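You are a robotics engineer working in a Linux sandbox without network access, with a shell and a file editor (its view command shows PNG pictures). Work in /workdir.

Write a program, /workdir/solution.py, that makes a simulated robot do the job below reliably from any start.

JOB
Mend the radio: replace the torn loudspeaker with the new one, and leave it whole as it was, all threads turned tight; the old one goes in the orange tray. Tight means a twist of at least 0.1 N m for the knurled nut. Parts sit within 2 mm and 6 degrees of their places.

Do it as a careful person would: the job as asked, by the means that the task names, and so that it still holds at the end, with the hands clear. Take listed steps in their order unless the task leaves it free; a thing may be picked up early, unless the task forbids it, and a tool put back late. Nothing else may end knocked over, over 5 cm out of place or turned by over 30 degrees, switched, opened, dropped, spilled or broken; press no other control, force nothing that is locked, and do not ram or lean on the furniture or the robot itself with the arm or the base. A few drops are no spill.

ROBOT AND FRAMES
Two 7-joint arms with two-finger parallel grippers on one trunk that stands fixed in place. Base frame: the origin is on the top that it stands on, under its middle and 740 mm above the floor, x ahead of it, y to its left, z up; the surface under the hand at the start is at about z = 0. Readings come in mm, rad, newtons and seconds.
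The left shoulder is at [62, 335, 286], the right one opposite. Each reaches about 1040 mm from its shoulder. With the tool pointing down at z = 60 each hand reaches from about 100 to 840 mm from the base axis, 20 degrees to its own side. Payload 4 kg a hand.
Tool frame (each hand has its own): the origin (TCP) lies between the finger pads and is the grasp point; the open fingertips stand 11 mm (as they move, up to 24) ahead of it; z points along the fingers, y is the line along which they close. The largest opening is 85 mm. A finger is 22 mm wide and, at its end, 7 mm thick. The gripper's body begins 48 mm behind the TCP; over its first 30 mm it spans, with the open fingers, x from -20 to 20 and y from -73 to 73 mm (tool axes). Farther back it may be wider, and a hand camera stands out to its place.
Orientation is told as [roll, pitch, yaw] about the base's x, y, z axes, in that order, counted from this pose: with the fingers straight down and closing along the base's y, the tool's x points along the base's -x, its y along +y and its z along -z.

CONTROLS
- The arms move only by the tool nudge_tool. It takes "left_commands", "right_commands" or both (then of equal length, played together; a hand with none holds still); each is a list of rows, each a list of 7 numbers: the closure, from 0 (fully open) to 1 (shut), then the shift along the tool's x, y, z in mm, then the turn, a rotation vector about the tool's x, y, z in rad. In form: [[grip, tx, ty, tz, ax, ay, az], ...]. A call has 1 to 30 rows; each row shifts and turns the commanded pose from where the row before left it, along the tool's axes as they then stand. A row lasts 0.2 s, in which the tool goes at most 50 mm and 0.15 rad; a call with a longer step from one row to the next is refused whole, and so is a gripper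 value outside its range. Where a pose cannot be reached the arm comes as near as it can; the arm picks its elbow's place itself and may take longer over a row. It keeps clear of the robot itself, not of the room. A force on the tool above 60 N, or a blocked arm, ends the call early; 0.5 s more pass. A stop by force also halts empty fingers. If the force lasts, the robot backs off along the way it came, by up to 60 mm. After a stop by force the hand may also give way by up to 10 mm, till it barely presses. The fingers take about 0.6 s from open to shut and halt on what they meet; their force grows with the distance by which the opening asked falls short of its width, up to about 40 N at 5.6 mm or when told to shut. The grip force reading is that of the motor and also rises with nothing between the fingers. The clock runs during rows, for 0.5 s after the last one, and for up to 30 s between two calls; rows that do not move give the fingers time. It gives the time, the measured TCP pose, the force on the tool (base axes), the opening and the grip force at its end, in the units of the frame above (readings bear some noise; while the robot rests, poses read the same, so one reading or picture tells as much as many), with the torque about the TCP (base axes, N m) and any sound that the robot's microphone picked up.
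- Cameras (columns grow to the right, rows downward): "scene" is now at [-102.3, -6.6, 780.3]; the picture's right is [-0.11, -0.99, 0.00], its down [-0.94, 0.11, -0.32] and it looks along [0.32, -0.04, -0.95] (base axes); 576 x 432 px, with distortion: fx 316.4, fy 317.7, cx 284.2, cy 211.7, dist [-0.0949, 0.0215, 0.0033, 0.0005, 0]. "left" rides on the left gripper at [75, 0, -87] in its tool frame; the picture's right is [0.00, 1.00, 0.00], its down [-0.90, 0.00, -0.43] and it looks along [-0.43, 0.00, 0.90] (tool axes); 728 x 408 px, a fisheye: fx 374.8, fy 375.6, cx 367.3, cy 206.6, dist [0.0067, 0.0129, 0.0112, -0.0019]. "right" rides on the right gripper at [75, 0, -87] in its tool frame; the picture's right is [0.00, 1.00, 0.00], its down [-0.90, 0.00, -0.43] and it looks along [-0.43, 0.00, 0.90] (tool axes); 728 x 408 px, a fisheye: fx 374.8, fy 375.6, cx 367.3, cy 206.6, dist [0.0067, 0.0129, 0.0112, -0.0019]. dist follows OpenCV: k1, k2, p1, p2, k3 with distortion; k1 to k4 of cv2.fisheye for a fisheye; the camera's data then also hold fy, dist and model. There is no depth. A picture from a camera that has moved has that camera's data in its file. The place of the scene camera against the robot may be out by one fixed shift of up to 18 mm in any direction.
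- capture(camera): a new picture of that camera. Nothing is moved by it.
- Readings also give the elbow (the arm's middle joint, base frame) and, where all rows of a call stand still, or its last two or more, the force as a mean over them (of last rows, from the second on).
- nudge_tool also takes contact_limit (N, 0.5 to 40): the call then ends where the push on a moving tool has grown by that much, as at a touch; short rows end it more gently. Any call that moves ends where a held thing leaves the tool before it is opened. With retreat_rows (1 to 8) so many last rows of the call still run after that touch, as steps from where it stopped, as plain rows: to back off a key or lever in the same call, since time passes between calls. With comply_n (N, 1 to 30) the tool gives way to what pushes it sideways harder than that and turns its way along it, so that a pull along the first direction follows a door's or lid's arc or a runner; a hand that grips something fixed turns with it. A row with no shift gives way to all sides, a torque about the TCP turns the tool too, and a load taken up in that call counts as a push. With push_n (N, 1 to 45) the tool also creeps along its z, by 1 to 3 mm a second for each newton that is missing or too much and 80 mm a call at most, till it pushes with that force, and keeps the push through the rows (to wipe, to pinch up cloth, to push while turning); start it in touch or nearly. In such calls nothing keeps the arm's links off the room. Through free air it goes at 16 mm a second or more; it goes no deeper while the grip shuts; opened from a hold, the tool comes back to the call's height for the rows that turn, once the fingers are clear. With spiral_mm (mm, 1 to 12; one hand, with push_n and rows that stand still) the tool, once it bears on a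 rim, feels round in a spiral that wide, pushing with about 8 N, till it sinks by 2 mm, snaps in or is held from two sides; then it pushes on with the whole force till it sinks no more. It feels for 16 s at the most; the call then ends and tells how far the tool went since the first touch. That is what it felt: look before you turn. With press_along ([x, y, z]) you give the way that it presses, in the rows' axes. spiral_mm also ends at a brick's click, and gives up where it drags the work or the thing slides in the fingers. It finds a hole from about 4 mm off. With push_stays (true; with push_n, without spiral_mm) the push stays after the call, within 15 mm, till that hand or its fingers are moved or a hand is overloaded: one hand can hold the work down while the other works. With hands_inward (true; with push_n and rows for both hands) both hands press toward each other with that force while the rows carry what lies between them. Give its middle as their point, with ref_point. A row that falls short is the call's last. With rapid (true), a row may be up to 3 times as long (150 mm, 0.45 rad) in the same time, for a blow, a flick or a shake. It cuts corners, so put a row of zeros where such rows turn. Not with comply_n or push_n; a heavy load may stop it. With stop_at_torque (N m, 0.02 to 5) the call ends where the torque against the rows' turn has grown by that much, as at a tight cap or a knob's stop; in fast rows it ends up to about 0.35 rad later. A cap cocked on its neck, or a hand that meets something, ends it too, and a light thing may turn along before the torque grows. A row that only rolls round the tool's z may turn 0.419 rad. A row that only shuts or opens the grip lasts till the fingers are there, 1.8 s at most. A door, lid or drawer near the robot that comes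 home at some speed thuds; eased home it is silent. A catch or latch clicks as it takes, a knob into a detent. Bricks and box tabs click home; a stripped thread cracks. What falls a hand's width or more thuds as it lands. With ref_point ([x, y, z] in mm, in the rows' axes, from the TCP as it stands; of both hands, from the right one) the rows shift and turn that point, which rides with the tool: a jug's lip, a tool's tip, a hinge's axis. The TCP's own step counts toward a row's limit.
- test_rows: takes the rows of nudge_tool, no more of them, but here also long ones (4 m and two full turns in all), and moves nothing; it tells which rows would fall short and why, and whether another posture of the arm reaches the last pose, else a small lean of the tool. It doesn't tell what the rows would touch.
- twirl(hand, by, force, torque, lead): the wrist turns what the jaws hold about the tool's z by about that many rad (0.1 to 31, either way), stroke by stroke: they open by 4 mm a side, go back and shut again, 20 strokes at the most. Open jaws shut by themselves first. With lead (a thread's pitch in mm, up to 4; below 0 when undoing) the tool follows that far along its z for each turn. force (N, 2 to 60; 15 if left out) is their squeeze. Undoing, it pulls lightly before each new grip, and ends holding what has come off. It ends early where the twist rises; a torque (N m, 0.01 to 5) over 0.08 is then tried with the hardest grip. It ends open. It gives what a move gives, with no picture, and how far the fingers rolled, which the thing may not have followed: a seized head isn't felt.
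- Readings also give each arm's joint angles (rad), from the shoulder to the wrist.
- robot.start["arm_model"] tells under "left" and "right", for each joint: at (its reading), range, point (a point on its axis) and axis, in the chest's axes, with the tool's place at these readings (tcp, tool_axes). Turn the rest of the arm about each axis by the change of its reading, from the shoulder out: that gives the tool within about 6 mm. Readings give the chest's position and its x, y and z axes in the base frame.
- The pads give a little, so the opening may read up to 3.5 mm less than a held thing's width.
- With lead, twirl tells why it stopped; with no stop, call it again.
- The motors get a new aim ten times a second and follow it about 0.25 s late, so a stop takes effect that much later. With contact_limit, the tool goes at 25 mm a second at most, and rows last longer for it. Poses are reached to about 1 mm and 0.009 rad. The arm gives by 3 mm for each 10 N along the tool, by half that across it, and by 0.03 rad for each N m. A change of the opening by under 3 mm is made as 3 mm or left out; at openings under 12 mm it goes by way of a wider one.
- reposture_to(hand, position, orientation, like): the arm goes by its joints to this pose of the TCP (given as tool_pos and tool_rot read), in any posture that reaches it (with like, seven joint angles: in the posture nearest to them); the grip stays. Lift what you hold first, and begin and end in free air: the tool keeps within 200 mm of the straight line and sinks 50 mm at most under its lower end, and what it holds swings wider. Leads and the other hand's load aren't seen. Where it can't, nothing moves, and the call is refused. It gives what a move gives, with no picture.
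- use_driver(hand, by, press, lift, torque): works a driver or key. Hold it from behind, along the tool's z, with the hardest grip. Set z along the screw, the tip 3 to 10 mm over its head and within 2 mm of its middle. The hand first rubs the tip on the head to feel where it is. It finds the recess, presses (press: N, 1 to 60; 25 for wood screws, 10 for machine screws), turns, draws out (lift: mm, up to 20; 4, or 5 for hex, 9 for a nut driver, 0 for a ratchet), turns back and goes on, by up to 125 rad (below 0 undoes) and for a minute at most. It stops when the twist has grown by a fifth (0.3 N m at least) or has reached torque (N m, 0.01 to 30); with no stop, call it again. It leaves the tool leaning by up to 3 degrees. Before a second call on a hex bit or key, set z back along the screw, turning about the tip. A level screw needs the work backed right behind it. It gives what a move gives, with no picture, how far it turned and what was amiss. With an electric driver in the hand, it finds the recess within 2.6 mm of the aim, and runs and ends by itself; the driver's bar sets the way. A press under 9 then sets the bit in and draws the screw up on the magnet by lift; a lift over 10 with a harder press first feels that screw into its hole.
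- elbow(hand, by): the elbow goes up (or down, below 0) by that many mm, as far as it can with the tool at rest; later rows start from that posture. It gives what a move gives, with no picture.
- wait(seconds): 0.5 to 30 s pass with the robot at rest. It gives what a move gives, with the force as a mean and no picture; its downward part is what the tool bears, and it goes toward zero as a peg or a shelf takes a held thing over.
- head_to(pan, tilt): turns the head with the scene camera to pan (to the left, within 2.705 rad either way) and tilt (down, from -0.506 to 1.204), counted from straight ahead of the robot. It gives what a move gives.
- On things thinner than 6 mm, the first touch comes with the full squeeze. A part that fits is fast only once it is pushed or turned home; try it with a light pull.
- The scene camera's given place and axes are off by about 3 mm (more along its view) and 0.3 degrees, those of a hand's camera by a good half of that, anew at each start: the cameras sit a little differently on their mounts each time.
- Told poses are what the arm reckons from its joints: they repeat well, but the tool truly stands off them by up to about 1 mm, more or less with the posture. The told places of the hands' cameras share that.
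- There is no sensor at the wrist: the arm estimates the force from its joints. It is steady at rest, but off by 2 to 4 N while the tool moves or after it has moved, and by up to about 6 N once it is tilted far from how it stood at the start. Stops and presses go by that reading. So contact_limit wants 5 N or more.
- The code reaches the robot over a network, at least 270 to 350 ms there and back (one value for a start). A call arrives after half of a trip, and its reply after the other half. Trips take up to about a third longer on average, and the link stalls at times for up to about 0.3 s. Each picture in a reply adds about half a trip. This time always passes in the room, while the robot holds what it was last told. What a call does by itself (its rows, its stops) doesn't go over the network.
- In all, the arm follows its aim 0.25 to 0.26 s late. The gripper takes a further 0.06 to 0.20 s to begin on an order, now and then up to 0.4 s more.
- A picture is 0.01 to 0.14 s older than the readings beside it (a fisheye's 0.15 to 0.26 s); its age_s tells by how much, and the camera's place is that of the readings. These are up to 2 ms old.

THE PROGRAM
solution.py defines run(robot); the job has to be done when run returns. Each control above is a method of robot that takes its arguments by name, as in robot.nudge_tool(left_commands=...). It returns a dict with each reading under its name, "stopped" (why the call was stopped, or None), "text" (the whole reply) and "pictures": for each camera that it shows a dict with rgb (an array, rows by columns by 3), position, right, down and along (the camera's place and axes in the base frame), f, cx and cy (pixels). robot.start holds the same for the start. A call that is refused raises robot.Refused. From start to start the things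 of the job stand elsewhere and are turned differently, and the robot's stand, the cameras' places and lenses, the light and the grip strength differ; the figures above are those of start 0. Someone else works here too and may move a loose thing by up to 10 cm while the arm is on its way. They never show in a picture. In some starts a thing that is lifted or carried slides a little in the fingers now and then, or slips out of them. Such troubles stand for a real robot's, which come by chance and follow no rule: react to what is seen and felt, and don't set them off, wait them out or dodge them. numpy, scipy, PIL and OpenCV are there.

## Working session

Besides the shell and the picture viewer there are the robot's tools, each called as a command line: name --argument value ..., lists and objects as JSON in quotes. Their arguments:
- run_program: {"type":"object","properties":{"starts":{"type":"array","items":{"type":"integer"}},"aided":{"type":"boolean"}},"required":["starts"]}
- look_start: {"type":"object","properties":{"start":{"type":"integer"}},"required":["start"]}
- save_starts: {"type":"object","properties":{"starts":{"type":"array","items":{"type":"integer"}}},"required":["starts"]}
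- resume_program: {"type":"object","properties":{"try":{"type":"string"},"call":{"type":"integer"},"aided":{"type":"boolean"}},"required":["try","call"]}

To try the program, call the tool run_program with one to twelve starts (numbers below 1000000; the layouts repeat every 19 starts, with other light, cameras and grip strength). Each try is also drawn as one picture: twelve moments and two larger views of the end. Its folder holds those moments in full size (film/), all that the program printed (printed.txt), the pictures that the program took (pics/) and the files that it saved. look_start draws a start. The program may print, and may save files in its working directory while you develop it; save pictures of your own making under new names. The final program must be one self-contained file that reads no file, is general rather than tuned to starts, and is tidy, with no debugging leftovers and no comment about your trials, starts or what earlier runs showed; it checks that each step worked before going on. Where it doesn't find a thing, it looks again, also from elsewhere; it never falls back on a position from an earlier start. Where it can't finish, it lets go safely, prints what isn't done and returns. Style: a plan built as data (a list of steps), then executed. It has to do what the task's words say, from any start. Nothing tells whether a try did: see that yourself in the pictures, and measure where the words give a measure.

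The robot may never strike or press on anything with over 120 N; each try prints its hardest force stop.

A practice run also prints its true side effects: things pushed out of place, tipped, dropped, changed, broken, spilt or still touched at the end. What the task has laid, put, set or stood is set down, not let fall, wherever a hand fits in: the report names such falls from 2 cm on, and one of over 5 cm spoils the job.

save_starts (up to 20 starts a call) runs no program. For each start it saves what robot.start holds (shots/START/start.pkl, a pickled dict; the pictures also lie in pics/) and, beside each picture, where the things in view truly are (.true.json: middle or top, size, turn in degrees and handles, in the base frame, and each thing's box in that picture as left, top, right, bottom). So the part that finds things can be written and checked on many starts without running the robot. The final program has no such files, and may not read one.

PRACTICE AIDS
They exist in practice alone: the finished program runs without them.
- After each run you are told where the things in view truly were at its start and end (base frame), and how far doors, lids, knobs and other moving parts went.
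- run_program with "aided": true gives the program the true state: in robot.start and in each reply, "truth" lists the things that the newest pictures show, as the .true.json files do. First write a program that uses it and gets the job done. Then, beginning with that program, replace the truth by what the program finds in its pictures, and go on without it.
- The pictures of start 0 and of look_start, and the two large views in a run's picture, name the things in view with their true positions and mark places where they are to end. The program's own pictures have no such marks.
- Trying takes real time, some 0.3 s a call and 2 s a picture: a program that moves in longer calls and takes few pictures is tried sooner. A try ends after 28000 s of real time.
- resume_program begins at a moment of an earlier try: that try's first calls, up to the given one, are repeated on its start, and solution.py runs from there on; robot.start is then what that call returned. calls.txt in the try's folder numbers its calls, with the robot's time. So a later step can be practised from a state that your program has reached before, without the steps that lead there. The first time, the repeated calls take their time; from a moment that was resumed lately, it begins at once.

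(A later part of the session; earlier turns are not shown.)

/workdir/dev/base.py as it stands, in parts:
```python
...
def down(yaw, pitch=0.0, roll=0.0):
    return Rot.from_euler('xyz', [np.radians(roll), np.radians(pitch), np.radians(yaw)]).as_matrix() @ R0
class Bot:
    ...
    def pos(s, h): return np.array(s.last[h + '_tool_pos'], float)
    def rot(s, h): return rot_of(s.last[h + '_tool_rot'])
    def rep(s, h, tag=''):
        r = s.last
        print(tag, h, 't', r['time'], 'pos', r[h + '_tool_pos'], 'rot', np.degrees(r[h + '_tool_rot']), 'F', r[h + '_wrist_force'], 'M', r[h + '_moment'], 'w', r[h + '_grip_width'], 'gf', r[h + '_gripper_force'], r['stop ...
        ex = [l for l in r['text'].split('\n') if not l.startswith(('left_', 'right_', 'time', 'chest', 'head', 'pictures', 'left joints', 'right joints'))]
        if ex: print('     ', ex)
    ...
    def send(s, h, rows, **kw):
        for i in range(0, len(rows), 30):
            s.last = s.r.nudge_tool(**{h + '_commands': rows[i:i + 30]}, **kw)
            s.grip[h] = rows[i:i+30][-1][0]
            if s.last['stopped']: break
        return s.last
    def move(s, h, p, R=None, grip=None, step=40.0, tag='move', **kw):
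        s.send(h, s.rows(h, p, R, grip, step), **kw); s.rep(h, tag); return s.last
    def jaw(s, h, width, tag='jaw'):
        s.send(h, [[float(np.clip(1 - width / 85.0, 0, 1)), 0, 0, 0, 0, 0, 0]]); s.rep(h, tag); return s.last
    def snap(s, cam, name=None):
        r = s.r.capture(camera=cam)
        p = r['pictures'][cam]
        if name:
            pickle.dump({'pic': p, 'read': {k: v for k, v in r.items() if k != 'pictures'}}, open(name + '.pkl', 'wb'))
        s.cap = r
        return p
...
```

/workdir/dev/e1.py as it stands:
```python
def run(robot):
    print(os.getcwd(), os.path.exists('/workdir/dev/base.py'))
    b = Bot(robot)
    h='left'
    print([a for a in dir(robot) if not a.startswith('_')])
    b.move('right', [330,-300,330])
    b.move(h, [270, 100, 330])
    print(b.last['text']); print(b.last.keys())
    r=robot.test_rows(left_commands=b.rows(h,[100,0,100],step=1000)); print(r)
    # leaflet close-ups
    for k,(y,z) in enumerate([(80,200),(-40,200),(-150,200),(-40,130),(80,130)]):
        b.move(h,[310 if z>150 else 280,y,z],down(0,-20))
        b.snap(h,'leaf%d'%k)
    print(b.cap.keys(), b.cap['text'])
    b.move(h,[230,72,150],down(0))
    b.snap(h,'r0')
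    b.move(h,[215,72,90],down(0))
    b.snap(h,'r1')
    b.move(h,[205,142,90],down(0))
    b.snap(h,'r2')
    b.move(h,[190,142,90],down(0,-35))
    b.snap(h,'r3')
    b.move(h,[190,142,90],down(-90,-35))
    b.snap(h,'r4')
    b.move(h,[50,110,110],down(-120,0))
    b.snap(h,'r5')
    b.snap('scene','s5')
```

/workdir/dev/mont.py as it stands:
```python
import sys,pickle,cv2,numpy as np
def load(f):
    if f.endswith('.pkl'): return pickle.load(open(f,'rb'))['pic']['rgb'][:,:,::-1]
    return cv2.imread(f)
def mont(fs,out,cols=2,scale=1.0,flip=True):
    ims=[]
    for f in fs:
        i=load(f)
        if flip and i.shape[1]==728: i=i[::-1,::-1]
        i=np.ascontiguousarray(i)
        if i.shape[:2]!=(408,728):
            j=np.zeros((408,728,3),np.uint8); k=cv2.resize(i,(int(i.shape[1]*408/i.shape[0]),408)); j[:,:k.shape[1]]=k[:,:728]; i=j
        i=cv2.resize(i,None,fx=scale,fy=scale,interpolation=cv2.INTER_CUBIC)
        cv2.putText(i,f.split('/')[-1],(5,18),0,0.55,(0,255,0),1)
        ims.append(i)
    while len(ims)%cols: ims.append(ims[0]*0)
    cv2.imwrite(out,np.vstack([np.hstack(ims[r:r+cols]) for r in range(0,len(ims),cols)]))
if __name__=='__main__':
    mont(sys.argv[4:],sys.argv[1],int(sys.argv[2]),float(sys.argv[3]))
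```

View /workdir/pics/all.png

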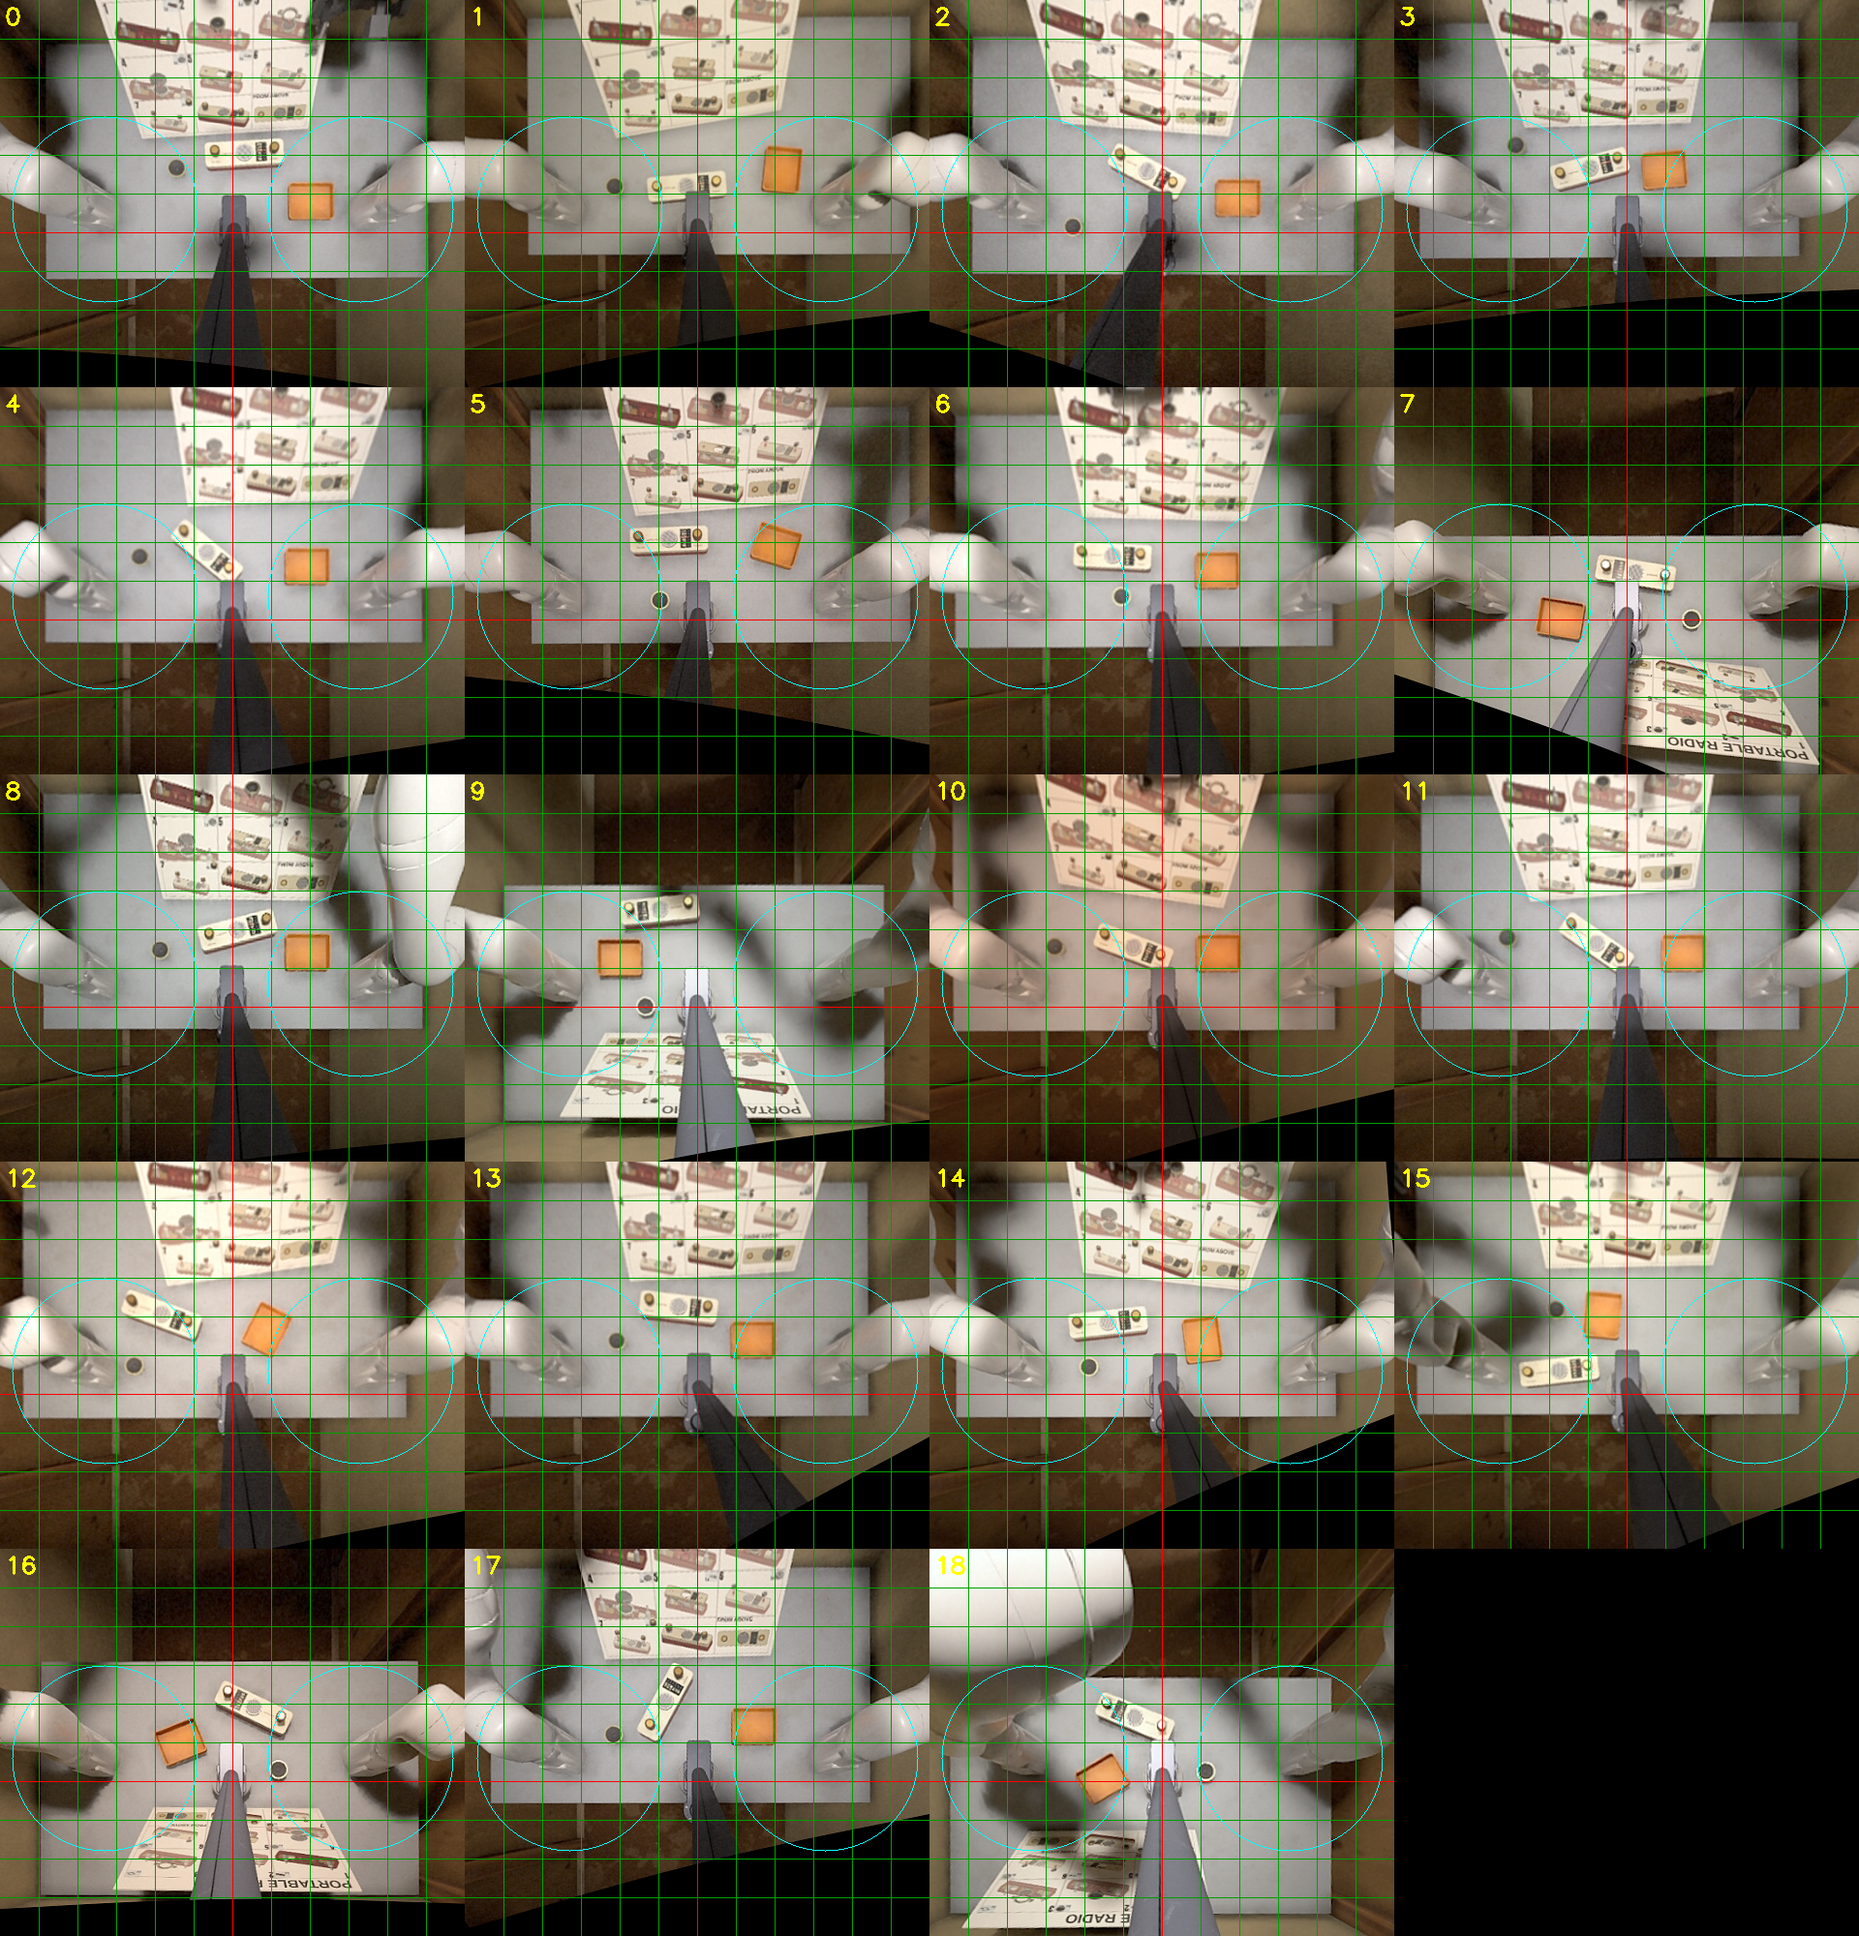

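```bash
cd /workdir; python3 - <<'EOF'
s=open('dev/base.py').read()
s=s.replace("r[h + '_gripper_force'], r['stopped'] or '')","r[h + '_gripper_force'], 'q', np.array(r[h+'_joint angles']), 'e', np.round(r[h+'_elbow']))")
open('dev/base.py','w').write(s)
EOF
cat > dev/e3.py <<'EOF'
def run(robot):
    t0=time.time()
    b = Bot(robot)
    h='left'
    b.move(h, [230, 60, 300])
    b.move(h,[150,30,100],down(90),grip=0)
    # finger length by touching the table
    for w in (85,58,46,22):
        b.move(h,[130,40,32], down(90), grip=1-w/85) if w!=85 else b.move(h,[110,40,32], down(90), grip=1-w/85)
        b.move(h,[110,40,0],step=2,contact_limit=6,tag='touch %d'%w) if 0 else None
        break
    b.move(h,[191,45,120],down(93),grip=0.5)
    b.move(h,[191,45,74],down(93))
    b.jaw(h,0)
    b.snap(h,'k1')
    print('T',time.time()-t0)
    for i in range(7):
        b.send(h,[[1,0,0,-1.5,0,0,0]]*2+[[1,0,0,0,0,0,0]]*3); b.rep(h,'pull')
        for t in b.last['truth']:
            if 'centre' in t and ('case' in t['name'] or 'knob' in t['name']): print('      T', t['name'], t['centre'], t['yaw'], t['tilt'], t['foot_top_z'])
    print('T',time.time()-t0)
    b.snap(h,'k2')
    print('T',time.time()-t0)
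EOF
sed -i '/b.move(h,\[150,30,100\]/,/^        break/d' dev/e3.py; sed -i 's/b.move(h,\[191,45,120\],down(93),grip=0.5)/b.move(h,[191,45,160],down(93),grip=0.5)/' dev/e3.py; cat dev/e3.py
cat dev/base.py dev/e3.py > solution.py
```

```text
def run(robot):
    t0=time.time()
    b = Bot(robot)
    h='left'
    b.move(h, [230, 60, 300])
    b.move(h,[191,45,160],down(93),grip=0.5)
    b.move(h,[191,45,74],down(93))
    b.jaw(h,0)
    b.snap(h,'k1')
    print('T',time.time()-t0)
    for i in range(7):
        b.send(h,[[1,0,0,-1.5,0,0,0]]*2+[[1,0,0,0,0,0,0]]*3); b.rep(h,'pull')
        for t in b.last['truth']:
            if 'centre' in t and ('case' in t['name'] or 'knob' in t['name']): print('      T', t['name'], t['centre'], t['yaw'], t['tilt'], t['foot_top_z'])
    print('T',time.time()-t0)
    b.snap(h,'k2')
    print('T',time.time()-t0)
```

run_program --starts '[0]' --aided true

```text
start 0: the program ran to its end; ended at 23 s after 13 calls; force stops 0; side effects: pr knob0 is still touched; picture: runs/006_start0/film.png
truly, at the start (base frame, mm): radio case middle [195.0, -25.0, 29.0], turned -87.0 degrees; new loudspeaker middle [163.0, 142.0, 12.0], turned -171.0 degrees; speaker grille middle [195.0, -25.0, 34.0], turned -87.0 degrees; radio front panel middle [195.0, -25.0, 29.0], turned -87.0 degrees; knurled nut middle [191.0, 45.0, 40.0], turned -87.0 degrees; radio knob middle [191.0, 45.0, 56.0], turned -87.0 degrees; knurled nut middle [198.0, -95.0, 40.0], turned -87.0 degrees; radio knob middle [198.0, -95.0, 56.0], turned -87.0 degrees; orange tray top [80.0, -190.0, 4.0], turned -90.0 degrees; leaflet middle [351.0, 28.0, 133.0], turned -87.0 degrees; orange tray middle [80.0, -190.0, 13.0], turned -90.0 degrees
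truly, at the end (base frame, mm): radio case middle [195.0, -21.0, 41.0], turned -87.0 degrees; new loudspeaker middle [163.0, 142.0, 12.0], turned -171.0 degrees; speaker grille middle [195.0, -21.0, 45.0], turned -87.0 degrees; radio front panel middle [195.0, -21.0, 41.0], turned -87.0 degrees; knurled nut middle [192.0, 47.0, 60.0], turned -87.0 degrees; radio knob middle [192.0, 45.0, 76.0], turned -87.0 degrees; knurled nut middle [199.0, -91.0, 43.0], turned -87.0 degrees; radio knob middle [199.0, -93.0, 59.0], turned -87.0 degrees; orange tray top [80.0, -190.0, 4.0], turned -90.0 degrees; leaflet middle [351.0, 28.0, 133.0], turned -87.0 degrees; orange tray middle [80.0, -190.0, 13.0], turned -90.0 degrees
0.0 q [ 0.93  0.45 -0.28  2.24  0.27  0.48  0.1 ] e [174. 188. 665.]
      T radio case [195.0, -25.0, 30.0] -87.0 1 [0.0, 60.0]
      T radio knob [192.0, 45.0, 58.0] -87.0 0 [49.0, 66.0]
      T radio knob [198.0, -95.0, 56.0] -87.0 1 [48.0, 65.0]
pull left t 12.6 pos [191.7, 44.8, 79.3] rot [-0.11 -0.29 92.99] F [-0.3, -1.0, -4.3] M [0.12, 0.07, -0.1] w 23.5 gf 39.8 q [ 0.92  0.45 -0.28  2.24  0.27  0.49  0.11] e [173. 190. 666.]
      T radio case [195.0, -24.0, 31.0] -87.0 2 [0.0, 63.0]
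      T radio knob [192.0, 45.0, 60.0] -87.0 1 [52.0, 69.0]
      T radio knob [198.0, -95.0, 57.0] -87.0 2 [48.0, 65.0]
pull left t 14.4 pos [191.6, 44.2, 82.7] rot [-0.06 -0.4  92.99] F [0.4, 0.0, -2.7] M [0.03, 0.16, -0.08] w 23.5 gf 39.8 q [ 0.92  0.44 -0.29  2.23  0.26  0.51  0.11] e [172. 193. 668.]
      T radio case [195.0, -24.0, 33.0] -87.0 3 [0.0, 67.0]
      T radio knob [191.0, 45.0, 64.0] -87.0 3 [55.0, 72.0]
      T radio knob [198.0, -95.0, 57.0] -87.0 3 [48.0, 66.0]
pull left t 16.2 pos [191.4, 44.6, 86.4] rot [ 0.   -0.11 92.99] F [0.3, -0.2, -5.2] M [-0.02, 0.17, -0.1] w 23.5 gf 39.5 q [ 0.91  0.43 -0.29  2.23  0.25  0.51  0.12] e [171. 198. 670.]
      T radio case [195.0, -23.0, 35.0] -87.0 4 [0.0, 71.0]
      T radio knob [191.0, 45.0, 67.0] -87.0 4 [58.0, 76.0]
      T radio knob [198.0, -95.0, 58.0] -87.0 4 [48.0, 67.0]
pull left t 18.1 pos [191.3, 45.2, 90.0] rot [ 0.   -0.23 92.99] F [-2.0, -0.8, -6.0] M [0.19, -0.22, -0.1] w 23.5 gf 39.8 q [ 0.9   0.42 -0.3   2.23  0.25  0.53  0.13] e [169. 201. 671.]
      T radio case [194.0, -22.0, 38.0] -87.0 5 [0.0, 75.0]
      T radio knob [191.0, 46.0, 71.0] -87.0 5 [62.0, 80.0]
      T radio knob [198.0, -94.0, 58.0] -87.0 5 [49.0, 67.0]
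pull left t 20.0 pos [191.2, 44.7, 93.1] rot [ 0.   -0.11 92.99] F [-2.3, 1.7, -5.3] M [-0.19, -0.3, -0.22] w 23.5 gf 39.6 q [ 0.9   0.41 -0.31  2.23  0.24  0.54  0.13] e [168. 203. 672.]
      T radio case [194.0, -22.0, 39.0] -87.0 6 [0.0, 79.0]
      T radio knob [191.0, 45.0, 74.0] -87.0 6 [64.0, 83.0]
      T radio knob [198.0, -94.0, 58.0] -87.0 6 [49.0, 68.0]
pull left t 21.8 pos [192.1, 45.0, 95.4] rot [ 0.   -0.11 92.99] F [-2.0, 0.4, -6.2] M [-0.02, -0.28, -0.19] w 23.5 gf 39.7 q [ 0.89  0.41 -0.31  2.22  0.24  0.55  0.14] e [167. 206. 673.]
      T radio case [195.0, -21.0, 41.0] -87.0 7 [0.0, 81.0]
      T radio knob [192.0, 45.0, 76.0] -87.0 7 [67.0, 86.0]
      T radio knob [199.0, -93.0, 59.0] -87.0 7 [49.0, 68.0]
T 45.8423171043396
T 48.22567629814148
```

```bash
cd /workdir; cat $(ls -d runs/* | tail -1)/printed.txt
```

```text
move left t 1.7 pos [229.3, 60.1, 299.8] rot [-0.11 -0.11  0.  ] F [1.2, -0.3, -0.3] M [-0.04, 0.28, -0.09] w 85.1 gf 0.0 q [ 0.51  0.07 -0.53  1.82  0.04  1.26  2.09] e [ 85. 323. 706.]
move left t 5.0 pos [191.1, 45.3, 159.8] rot [ 0.29 -0.11 93.11] F [-0.6, -0.4, -0.9] M [-0.05, -0.05, -0.01] w 42.5 gf 0.1 q [ 0.82  0.26 -0.37  2.13  0.12  0.78  0.24] e [135. 258. 694.]
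move left t 6.4 pos [191.3, 44.5, 74.6] rot [ 0.   -0.29 92.99] F [0.5, 0.6, 0.0] M [-0.17, 0.14, -0.06] w 42.5 gf 0.1 q [ 0.93  0.46 -0.28  2.24  0.27  0.47  0.1 ] e [175. 186. 664.]
jaw left t 8.4 pos [191.3, 44.6, 75.0] rot [-0.06 -0.23 92.99] F [0.8, 0.7, -0.5] M [-0.19, 0.15, -0.06] w 23.5 gf 40.4 q [ 0.93  0.46 -0.27  2.25  0.27  0.47  0.1 ] e [175. 187. 664.]
T 13.006763458251953
pull left t 10.7 pos [191.8, 44.6, 77.0] rot [-0.11 -0.4  92.99] F [0.4, -0.4, -3.2] M [0.1, 0.11, -0.06] w 23.5 gf 40.0 q [ 0.93  0.45 -0.28  2.24  0.27  0.48  0.1 ] e [174. 188. 665.]
      T radio case [195.0, -25.0, 30.0] -87.0 1 [0.0, 60.0]
      T radio knob [192.0, 45.0, 58.0] -87.0 0 [49.0, 66.0]
      T radio knob [198.0, -95.0, 56.0] -87.0 1 [48.0, 65.0]
pull left t 12.6 pos [191.7, 44.8, 79.3] rot [-0.11 -0.29 92.99] F [-0.3, -1.0, -4.3] M [0.12, 0.07, -0.1] w 23.5 gf 39.8 q [ 0.92  0.45 -0.28  2.24  0.27  0.49  0.11] e [173. 190. 666.]
      T radio case [195.0, -24.0, 31.0] -87.0 2 [0.0, 63.0]
      T radio knob [192.0, 45.0, 60.0] -87.0 1 [52.0, 69.0]
      T radio knob [198.0, -95.0, 57.0] -87.0 2 [48.0, 65.0]
pull left t 14.4 pos [191.6, 44.2, 82.7] rot [-0.06 -0.4  92.99] F [0.4, 0.0, -2.7] M [0.03, 0.16, -0.08] w 23.5 gf 39.8 q [ 0.92  0.44 -0.29  2.23  0.26  0.51  0.11] e [172. 193. 668.]
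      T radio case [195.0, -24.0, 33.0] -87.0 3 [0.0, 67.0]
      T radio knob [191.0, 45.0, 64.0] -87.0 3 [55.0, 72.0]
      T radio knob [198.0, -95.0, 57.0] -87.0 3 [48.0, 66.0]
pull left t 16.2 pos [191.4, 44.6, 86.4] rot [ 0.   -0.11 92.99] F [0.3, -0.2, -5.2] M [-0.02, 0.17, -0.1] w 23.5 gf 39.5 q [ 0.91  0.43 -0.29  2.23  0.25  0.51  0.12] e [171. 198. 670.]
      T radio case [195.0, -23.0, 35.0] -87.0 4 [0.0, 71.0]
      T radio knob [191.0, 45.0, 67.0] -87.0 4 [58.0, 76.0]
      T radio knob [198.0, -95.0, 58.0] -87.0 4 [48.0, 67.0]
pull left t 18.1 pos [191.3, 45.2, 90.0] rot [ 0.   -0.23 92.99] F [-2.0, -0.8, -6.0] M [0.19, -0.22, -0.1] w 23.5 gf 39.8 q [ 0.9   0.42 -0.3   2.23  0.25  0.53  0.13] e [169. 201. 671.]
      T radio case [194.0, -22.0, 38.0] -87.0 5 [0.0, 75.0]
      T radio knob [191.0, 46.0, 71.0] -87.0 5 [62.0, 80.0]
      T radio knob [198.0, -94.0, 58.0] -87.0 5 [49.0, 67.0]
pull left t 20.0 pos [191.2, 44.7, 93.1] rot [ 0.   -0.11 92.99] F [-2.3, 1.7, -5.3] M [-0.19, -0.3, -0.22] w 23.5 gf 39.6 q [ 0.9   0.41 -0.31  2.23  0.24  0.54  0.13] e [168. 203. 672.]
      T radio case [194.0, -22.0, 39.0] -87.0 6 [0.0, 79.0]
      T radio knob [191.0, 45.0, 74.0] -87.0 6 [64.0, 83.0]
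      T radio knob [198.0, -94.0, 58.0] -87.0 6 [49.0, 68.0]
pull left t 21.8 pos [192.1, 45.0, 95.4] rot [ 0.   -0.11 92.99] F [-2.0, 0.4, -6.2] M [-0.02, -0.28, -0.19] w 23.5 gf 39.7 q [ 0.89  0.41 -0.31  2.22  0.24  0.55  0.14] e [167. 206. 673.]
      T radio case [195.0, -21.0, 41.0] -87.0 7 [0.0, 81.0]
      T radio knob [192.0, 45.0, 76.0] -87.0 7 [67.0, 86.0]
      T radio knob [199.0, -93.0, 59.0] -87.0 7 [49.0, 68.0]
T 45.8423171043396
T 48.22567629814148
```

```bash
cd /workdir; cat >> dev/base.py <<'EOF'
    def tr(s, names=None, r=None):
        for t in (r or s.last).get('truth', []):
            if 'centre' in t and t['name'] not in ('leaflet',) and (names is None or any(n in t['name'] for n in names)):
                print('      T', t['name'], t['centre'], t['size'], t['yaw'], t['tilt'], t['foot_top_z'])
    def test(s, h, p, R, n=20):
        p0 = s.pos(h); d = np.linalg.norm(np.asarray(p) - p0)
        ang = np.linalg.norm(Rot.from_matrix(s.rot(h).T @ R).as_rotvec())
        rows = s.rows(h, p, R, step=d / n + 1e-3, astep=ang / n + 1e-3)
        r = s.r.test_rows(**{h + '_commands': rows}); print('test', h, p, len(rows), r['text']); return r
    def both(s, pl, Rl, pr, Rr, gl=None, gr=None, **kw):
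        a = s.rows('left', pl, Rl, gl); c = s.rows('right', pr, Rr, gr)
        n = max(len(a), len(c))
        a += [[a[-1][0]] + [0] * 6] * (n - len(a)); c += [[c[-1][0]] + [0] * 6] * (n - len(c))
        s.last = s.r.nudge_tool(left_commands=a, right_commands=c, **kw); s.grip = {'left': a[-1][0], 'right': c[-1][0]}
        s.rep('left', 'both'); s.rep('right', 'both')
def lean(R, toward_deg, by_deg):
    """lean the tool so that the wrist goes toward the given compass direction"""
    a = np.radians(toward_deg)
    return Rot.from_rotvec(np.radians(by_deg) * np.array([-np.sin(a), np.cos(a), 0])).as_matrix() @ R
EOF
cat > dev/e4.py <<'EOF'
def run(robot):
    b = Bot(robot)
    b.both([230, 100, 330], down(90), [230,-150,300], down(-90))
    b.snap('left','g0')
    b.both([170, 120, 200], down(130), [230,-150,300], down(-170))
    b.snap('left','post0')
    b.move('left',[170, 100, 300], lean(down(150),60,45))
    b.snap('left','post1')
    b.move('left',[200, 60, 330], lean(down(90),90,50))
    b.snap('left','g1')
    b.move('left',[200, 100, 150], down(180))
    b.snap('left','post2')
    for p,y in [((0,0,150),180),((0,0,60),180),((-60,0,100),180),((0,100,150),180),((0,0,300),180),((230,-150,300),180)]:
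        b.test('left',p,down(y))
    for p,y in [((0,0,150),-170),((0,100,100),-170),((0,220,40),-170),((35,232,60),-170),((167,300,40),-170),((200,100,150),-170)]:
        b.test('right',p,down(y))
EOF
cat dev/base.py dev/e4.py > solution.py
```

```text
(no output)
```

run_program --starts '[0]' --aided true

```text
start 0: the program ran to its end; ended at 22 s after 22 calls; force stops 0; side effects: none; picture: runs/007_start0/film.png
truly, at the start (base frame, mm): radio case middle [195.0, -25.0, 29.0], turned -87.0 degrees; new loudspeaker middle [163.0, 142.0, 12.0], turned -171.0 degrees; speaker grille middle [195.0, -25.0, 34.0], turned -87.0 degrees; radio front panel middle [195.0, -25.0, 29.0], turned -87.0 degrees; knurled nut middle [191.0, 45.0, 40.0], turned -87.0 degrees; radio knob middle [191.0, 45.0, 56.0], turned -87.0 degrees; knurled nut middle [198.0, -95.0, 40.0], turned -87.0 degrees; radio knob middle [198.0, -95.0, 56.0], turned -87.0 degrees; orange tray top [80.0, -190.0, 4.0], turned -90.0 degrees; leaflet middle [351.0, 28.0, 133.0], turned -87.0 degrees; orange tray middle [80.0, -190.0, 13.0], turned -90.0 degrees
truly, at the end (base frame, mm): radio case middle [195.0, -25.0, 29.0], turned -87.0 degrees; new loudspeaker middle [163.0, 142.0, 12.0], turned -171.0 degrees; speaker grille middle [195.0, -25.0, 34.0], turned -87.0 degrees; radio front panel middle [195.0, -25.0, 29.0], turned -87.0 degrees; knurled nut middle [191.0, 45.0, 40.0], turned -87.0 degrees; radio knob middle [191.0, 45.0, 56.0], turned -87.0 degrees; knurled nut middle [198.0, -95.0, 40.0], turned -87.0 degrees; radio knob middle [198.0, -95.0, 56.0], turned -87.0 degrees; orange tray top [80.0, -190.0, 4.0], turned -90.0 degrees; leaflet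 middle [351.0, 28.0, 133.0], turned -87.0 degrees; orange tray middle [80.0, -190.0, 13.0], turned -90.0 degrees
ort: row 16, 17, 18, 19, 20 (row 16: the arm would meet the robot's body; short by 12.0 mm and 0.0 rad; no clear posture reaches the last pose from here)
test left (-60, 0, 100) 20 left hand would fall short: row 14, 15, 16, 17, 18, 19, 20 (row 14: the arm would meet the robot's body; short by 14.0 mm and 0.0 rad; no clear posture reaches the last pose from here; it does with the tool turned by [0.524, 0.0, 0.0] rad about the base axes)
test left (0, 100, 150) 20 every row is in reach
test left (0, 0, 300) 20 left hand would fall short: row 20 (row 20: the arm would meet the robot's body; short by 3.0 mm and 0.0 rad; no clear posture reaches the last pose from here; it does with the tool turned by [-0.262, 0.0, 0.0] rad about the base axes)
test left (230, -150, 300) 20 left hand would fall short: row 13, 14, 15, 16, 17, 18, 19, 20 (row 13: the arm would meet the other arm; short by 7.0 mm and 0.0 rad; no clear posture reaches the last pose from here; it does with the tool turned by [0.0, -0.524, 0.0] rad about the base axes)
test right (0, 0, 150) 20 right hand would fall short: row 18, 19, 20 (row 18: the arm would meet the robot's body; short by 11.0 mm and 0.0 rad; no clear posture reaches the last pose from here; it does with the tool turned by [-0.436, 0.297, 0.0] rad about the base axes)
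test right (0, 100, 100) 20 every row is in reach
test right (0, 220, 40) 20 right hand would fall short: row 9, 10, 11, 12, 13, 14, 15, 16, 17, 18, 19, 20 (row 9: the arm would meet the other arm; short by 15.0 mm and 0.0 rad; no clear posture reaches the last pose from here; it does with the tool turned by [0.262, 0.052, 0.0] rad about the base axes)
test right (35, 232, 60) 20 right hand would fall short: row 9, 10, 11, 12, 13, 14, 15, 16, 17, 18, 19, 20 (row 9: the arm would meet the other arm; short by 23.0 mm and 0.0 rad; no clear posture reaches the last pose from here; it does with the tool turned by [0.524, 0.087, 0.0] rad about the base axes)
test right (167, 300, 40) 20 right hand would fall short: row 8, 9, 10, 11, 12, 13, 14, 15, 16, 17, 18, 19, 20 (row 8: the arm would meet the other arm; short by 20.0 mm and 0.0 rad; another posture of the arm reaches the last pose)
test right (200, 100, 150) 20 right hand would fall short: row 14, 15, 16, 17, 18, 19, 20 (row 14: the arm would meet the other arm; short by 15.0 mm and 0.0 rad; no clear posture reaches the last pose from here; it does with the tool turned by [0.524, 0.087, 0.0] rad about the base axes)
```

```bash
cd /workdir; D=$(ls -d runs/* | tail -1); cat $D/printed.txt; cd $D; python3 ../../dev/mont.py /workdir/pics/b.png 2 1.2 g0.pkl g1.pkl post0.pkl post1.pkl post2.pkl film/11*
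```

```text
both left t 3.3 pos [229.8, 100.2, 329.6] rot [-0.23  0.11 89.78] F [-0.7, -0.7, 0.1] M [0.13, -0.02, -0.09] w 85.1 gf 0.1 q [ 0.56 -0.04 -0.35  1.83 -0.01  1.35  0.67] e [ 45. 346. 706.]
both right t 3.3 pos [229.6, -149.8, 300.1] rot [  0.     0.11 -90.13] F [-1.3, 0.6, 0.0] M [0.18, -0.12, -0.09] w 85.1 gf 0.0 q [ 0.06 -0.14 -0.64  1.98 -0.09  1.28  0.91] e [  -4. -340.  702.]
both left t 6.7 pos [169.6, 120.3, 200.5] rot [  0.23  -0.29 130.18] F [-1.6, -0.2, -0.3] M [-0.06, -0.19, 0.02] w 85.1 gf 0.0 q [ 0.6  -0.01 -0.47  2.25 -0.01  0.9  -0.2 ] e [ 59. 338. 707.]
both right t 6.7 pos [229.8, -149.7, 299.8] rot [   0.29   -0.29 -170.  ] F [-0.1, -0.3, -0.2] M [0.19, 0.04, 0.01] w 85.1 gf 0.0 q [-0.2  -0.17 -0.84  1.97 -0.13  1.29 -0.42] e [ -15. -322.  700.]
move left t 9.6 pos [169.8, 99.5, 299.8] rot [ 44.92   0.23 149.89] F [-1.8, -1.6, -1.7] M [-0.18, 0.03, -0.05] w 85.1 gf 0.1 q [ 0.26 -0.07  0.07  2.28 -0.75  1.33  0.68] e [ 31. 343. 705.]
move left t 13.0 pos [200.0, 59.9, 329.6] rot [ 0.23 49.68 90.3 ] F [-1.0, 1.1, -0.8] M [-0.26, 0.14, 0.0] w 85.1 gf 0.0 q [ 0.49 -0.32  0.17  2.41 -0.97  0.99  1.79] e [-54. 397. 685.]
move left t 17.1 pos [200.7, 98.7, 149.5] rot [   0.      0.   -179.79] F [0.2, -1.0, -0.7] M [0.01, 0.06, 0.03] w 85.1 gf 0.1 q [-1.1  -0.55 -1.65  2.25 -0.69  0.96 -0.13] e [-53. 135. 641.]
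test left (0, 0, 150) 20 left hand would fall short: row 17, 18, 19, 20 (row 17: the arm would meet the robot's body; short by 10.0 mm and 0.0 rad; no clear posture reaches the last pose from here; it does with the tool turned by [-0.367, 0.367, 0.0] rad about the base axes)
test left (0, 0, 60) 20 left hand would fall short: row 16, 17, 18, 19, 20 (row 16: the arm would meet the robot's body; short by 12.0 mm and 0.0 rad; no clear posture reaches the last pose from here)
test left (-60, 0, 100) 20 left hand would fall short: row 14, 15, 16, 17, 18, 19, 20 (row 14: the arm would meet the robot's body; short by 14.0 mm and 0.0 rad; no clear posture reaches the last pose from here; it does with the tool turned by [0.524, 0.0, 0.0] rad about the base axes)
test left (0, 100, 150) 20 every row is in reach
test left (0, 0, 300) 20 left hand would fall short: row 20 (row 20: the arm would meet the robot's body; short by 3.0 mm and 0.0 rad; no clear posture reaches the last pose from here; it does with the tool turned by [-0.262, 0.0, 0.0] rad about the base axes)
test left (230, -150, 300) 20 left hand would fall short: row 13, 14, 15, 16, 17, 18, 19, 20 (row 13: the arm would meet the other arm; short by 7.0 mm and 0.0 rad; no clear posture reaches the last pose from here; it does with the tool turned by [0.0, -0.524, 0.0] rad about the base axes)
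test right (0, 0, 150) 20 right hand would fall short: row 18, 19, 20 (row 18: the arm would meet the robot's body; short by 11.0 mm and 0.0 rad; no clear posture reaches the last pose from here; it does with the tool turned by [-0.436, 0.297, 0.0] rad about the base axes)
test right (0, 100, 100) 20 every row is in reach
test right (0, 220, 40) 20 right hand would fall short: row 9, 10, 11, 12, 13, 14, 15, 16, 17, 18, 19, 20 (row 9: the arm would meet the other arm; short by 15.0 mm and 0.0 rad; no clear posture reaches the last pose from here; it does with the tool turned by [0.262, 0.052, 0.0] rad about the base axes)
test right (35, 232, 60) 20 right hand would fall short: row 9, 10, 11, 12, 13, 14, 15, 16, 17, 18, 19, 20 (row 9: the arm would meet the other arm; short by 23.0 mm and 0.0 rad; no clear posture reaches the last pose from here; it does with the tool turned by [0.524, 0.087, 0.0] rad about the base axes)
test right (167, 300, 40) 20 right hand would fall short: row 8, 9, 10, 11, 12, 13, 14, 15, 16, 17, 18, 19, 20 (row 8: the arm would meet the other arm; short by 20.0 mm and 0.0 rad; another posture of the arm reaches the last pose)
test right (200, 100, 150) 20 right hand would fall short: row 14, 15, 16, 17, 18, 19, 20 (row 14: the arm would meet the other arm; short by 15.0 mm and 0.0 rad; no clear posture reaches the last pose from here; it does with the tool turned by [0.524, 0.087, 0.0] rad about the base axes)
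```

View /workdir/pics/b.png

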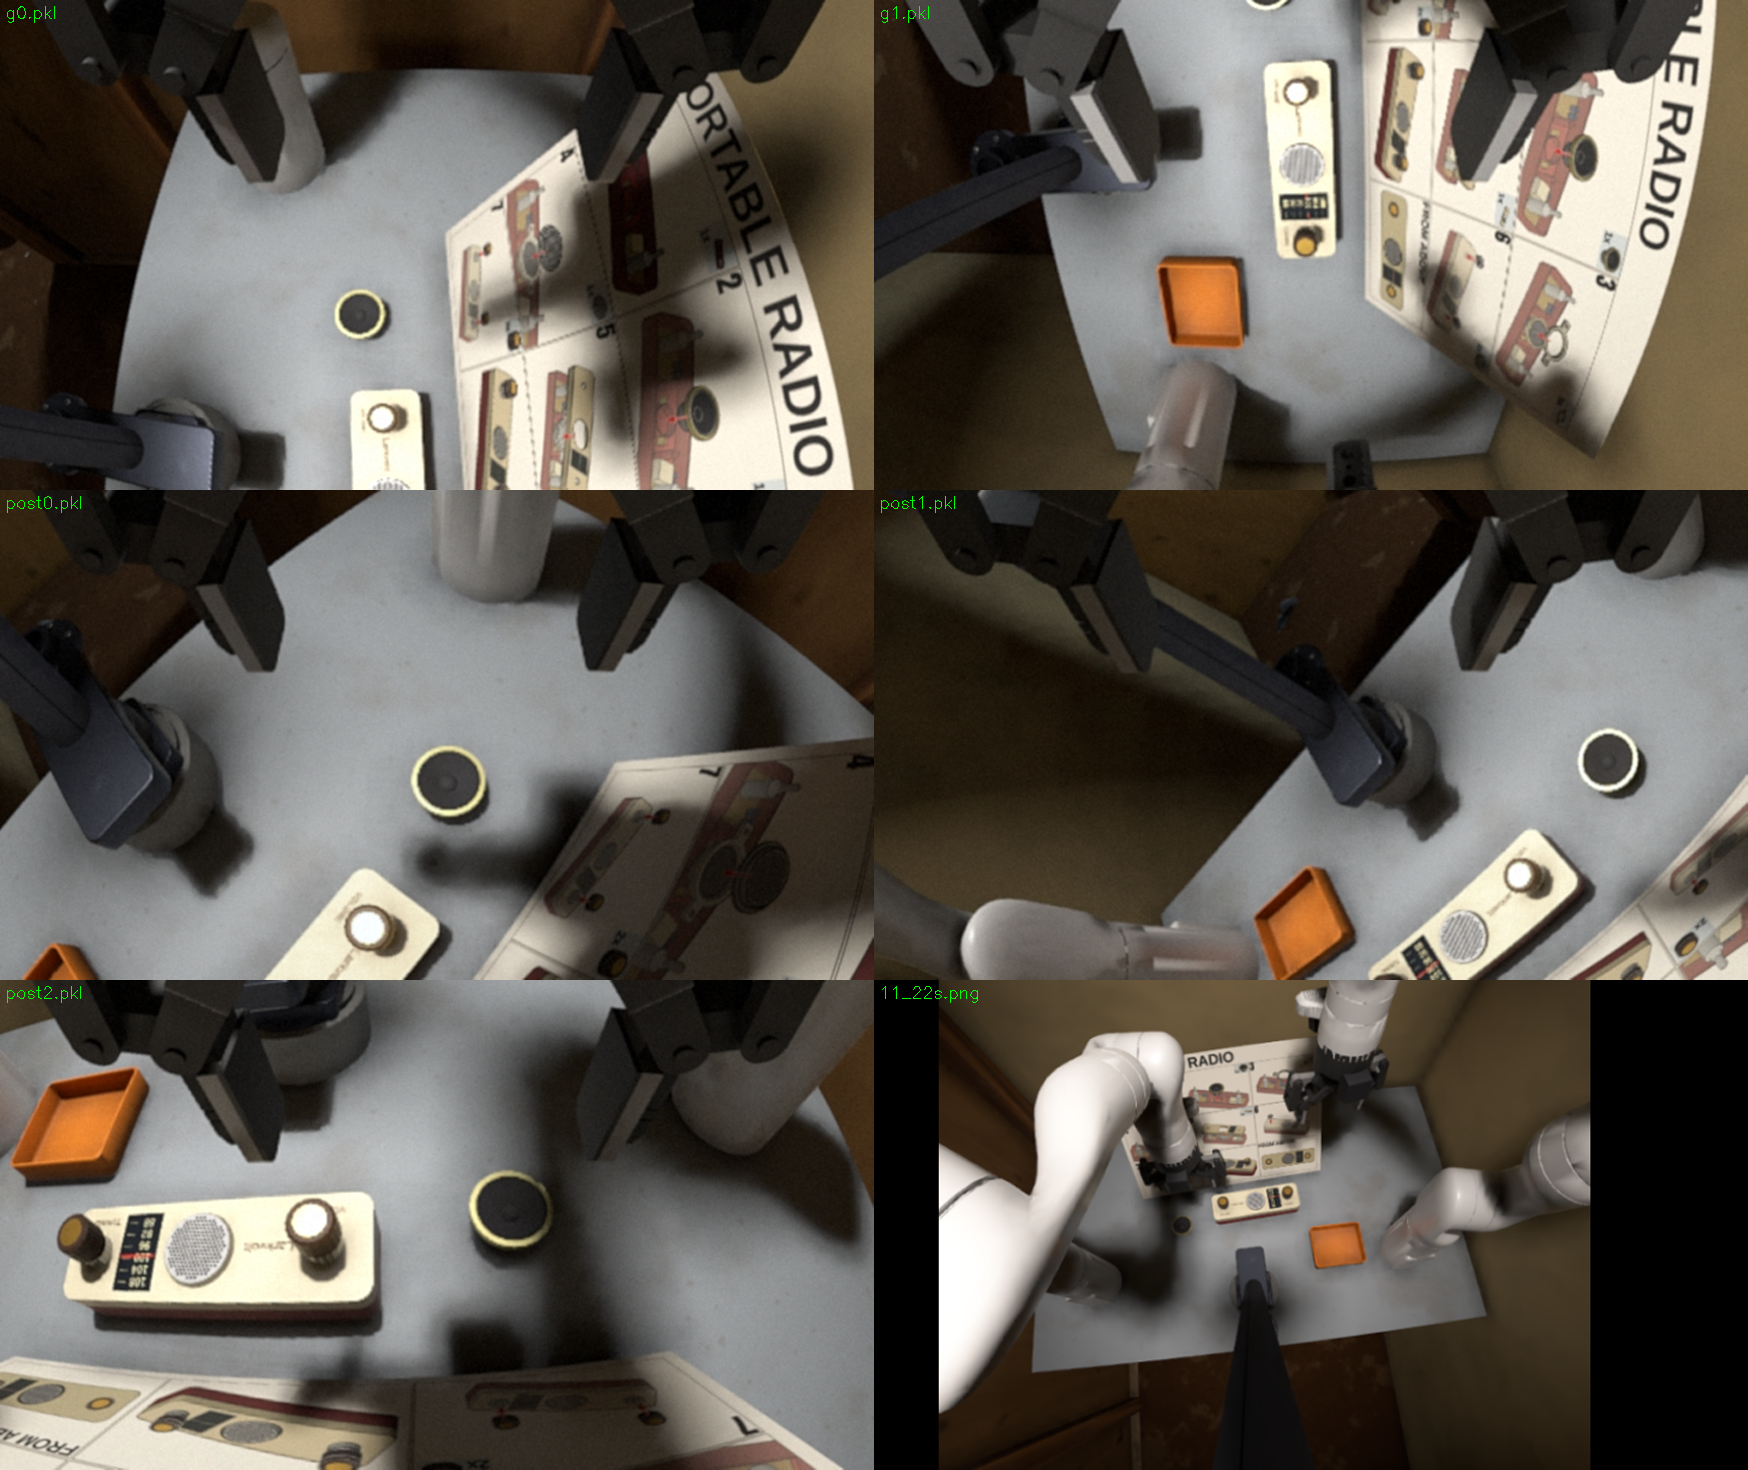

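```bash
cd /workdir; cat > dev/e5.py <<'EOF'
def run(robot):
    b = Bot(robot)
    b.both([220, 100, 280], down(110), [230,-150,260], down(-110), 0.5, 1.0)
    b.both([191, 45, 130], down(220), [205,-110,130], down(-220))
    b.both([191, 45, 120], down(255), [198,-95,130], lean(down(-255),-90,8))
    for y in (-60,-40,-20,0):
        b.test('right',(197,y,120),lean(down(-255),-90,8))
    b.move('right',[197,-52,100])
    b.move('right',[197,-52,64])
    b.move('left',[191,45,74])
    b.jaw('left',0)
    b.send('right',[[1,0,0,0,0,0,0]]*5,push_n=25,push_stays=True); b.rep('right','press'); b.tr(['case'])
    for i in range(10):
        b.send('left',[[1,0,0,-1,0,0,0]]*2+[[1,0,0,0,0,0,0]]*2); b.rep('left','pull'); print(b.last['right_wrist_force'],b.last['right_tool_pos'])
        b.tr(['case','knob'])
    b.snap('left','k2')
    b.move('left',[191,45,125])
    b.snap('left','k3')
    b.snap('right','k4')
EOF
cat dev/base.py dev/e5.py > solution.py
```

```text
(no output)
```

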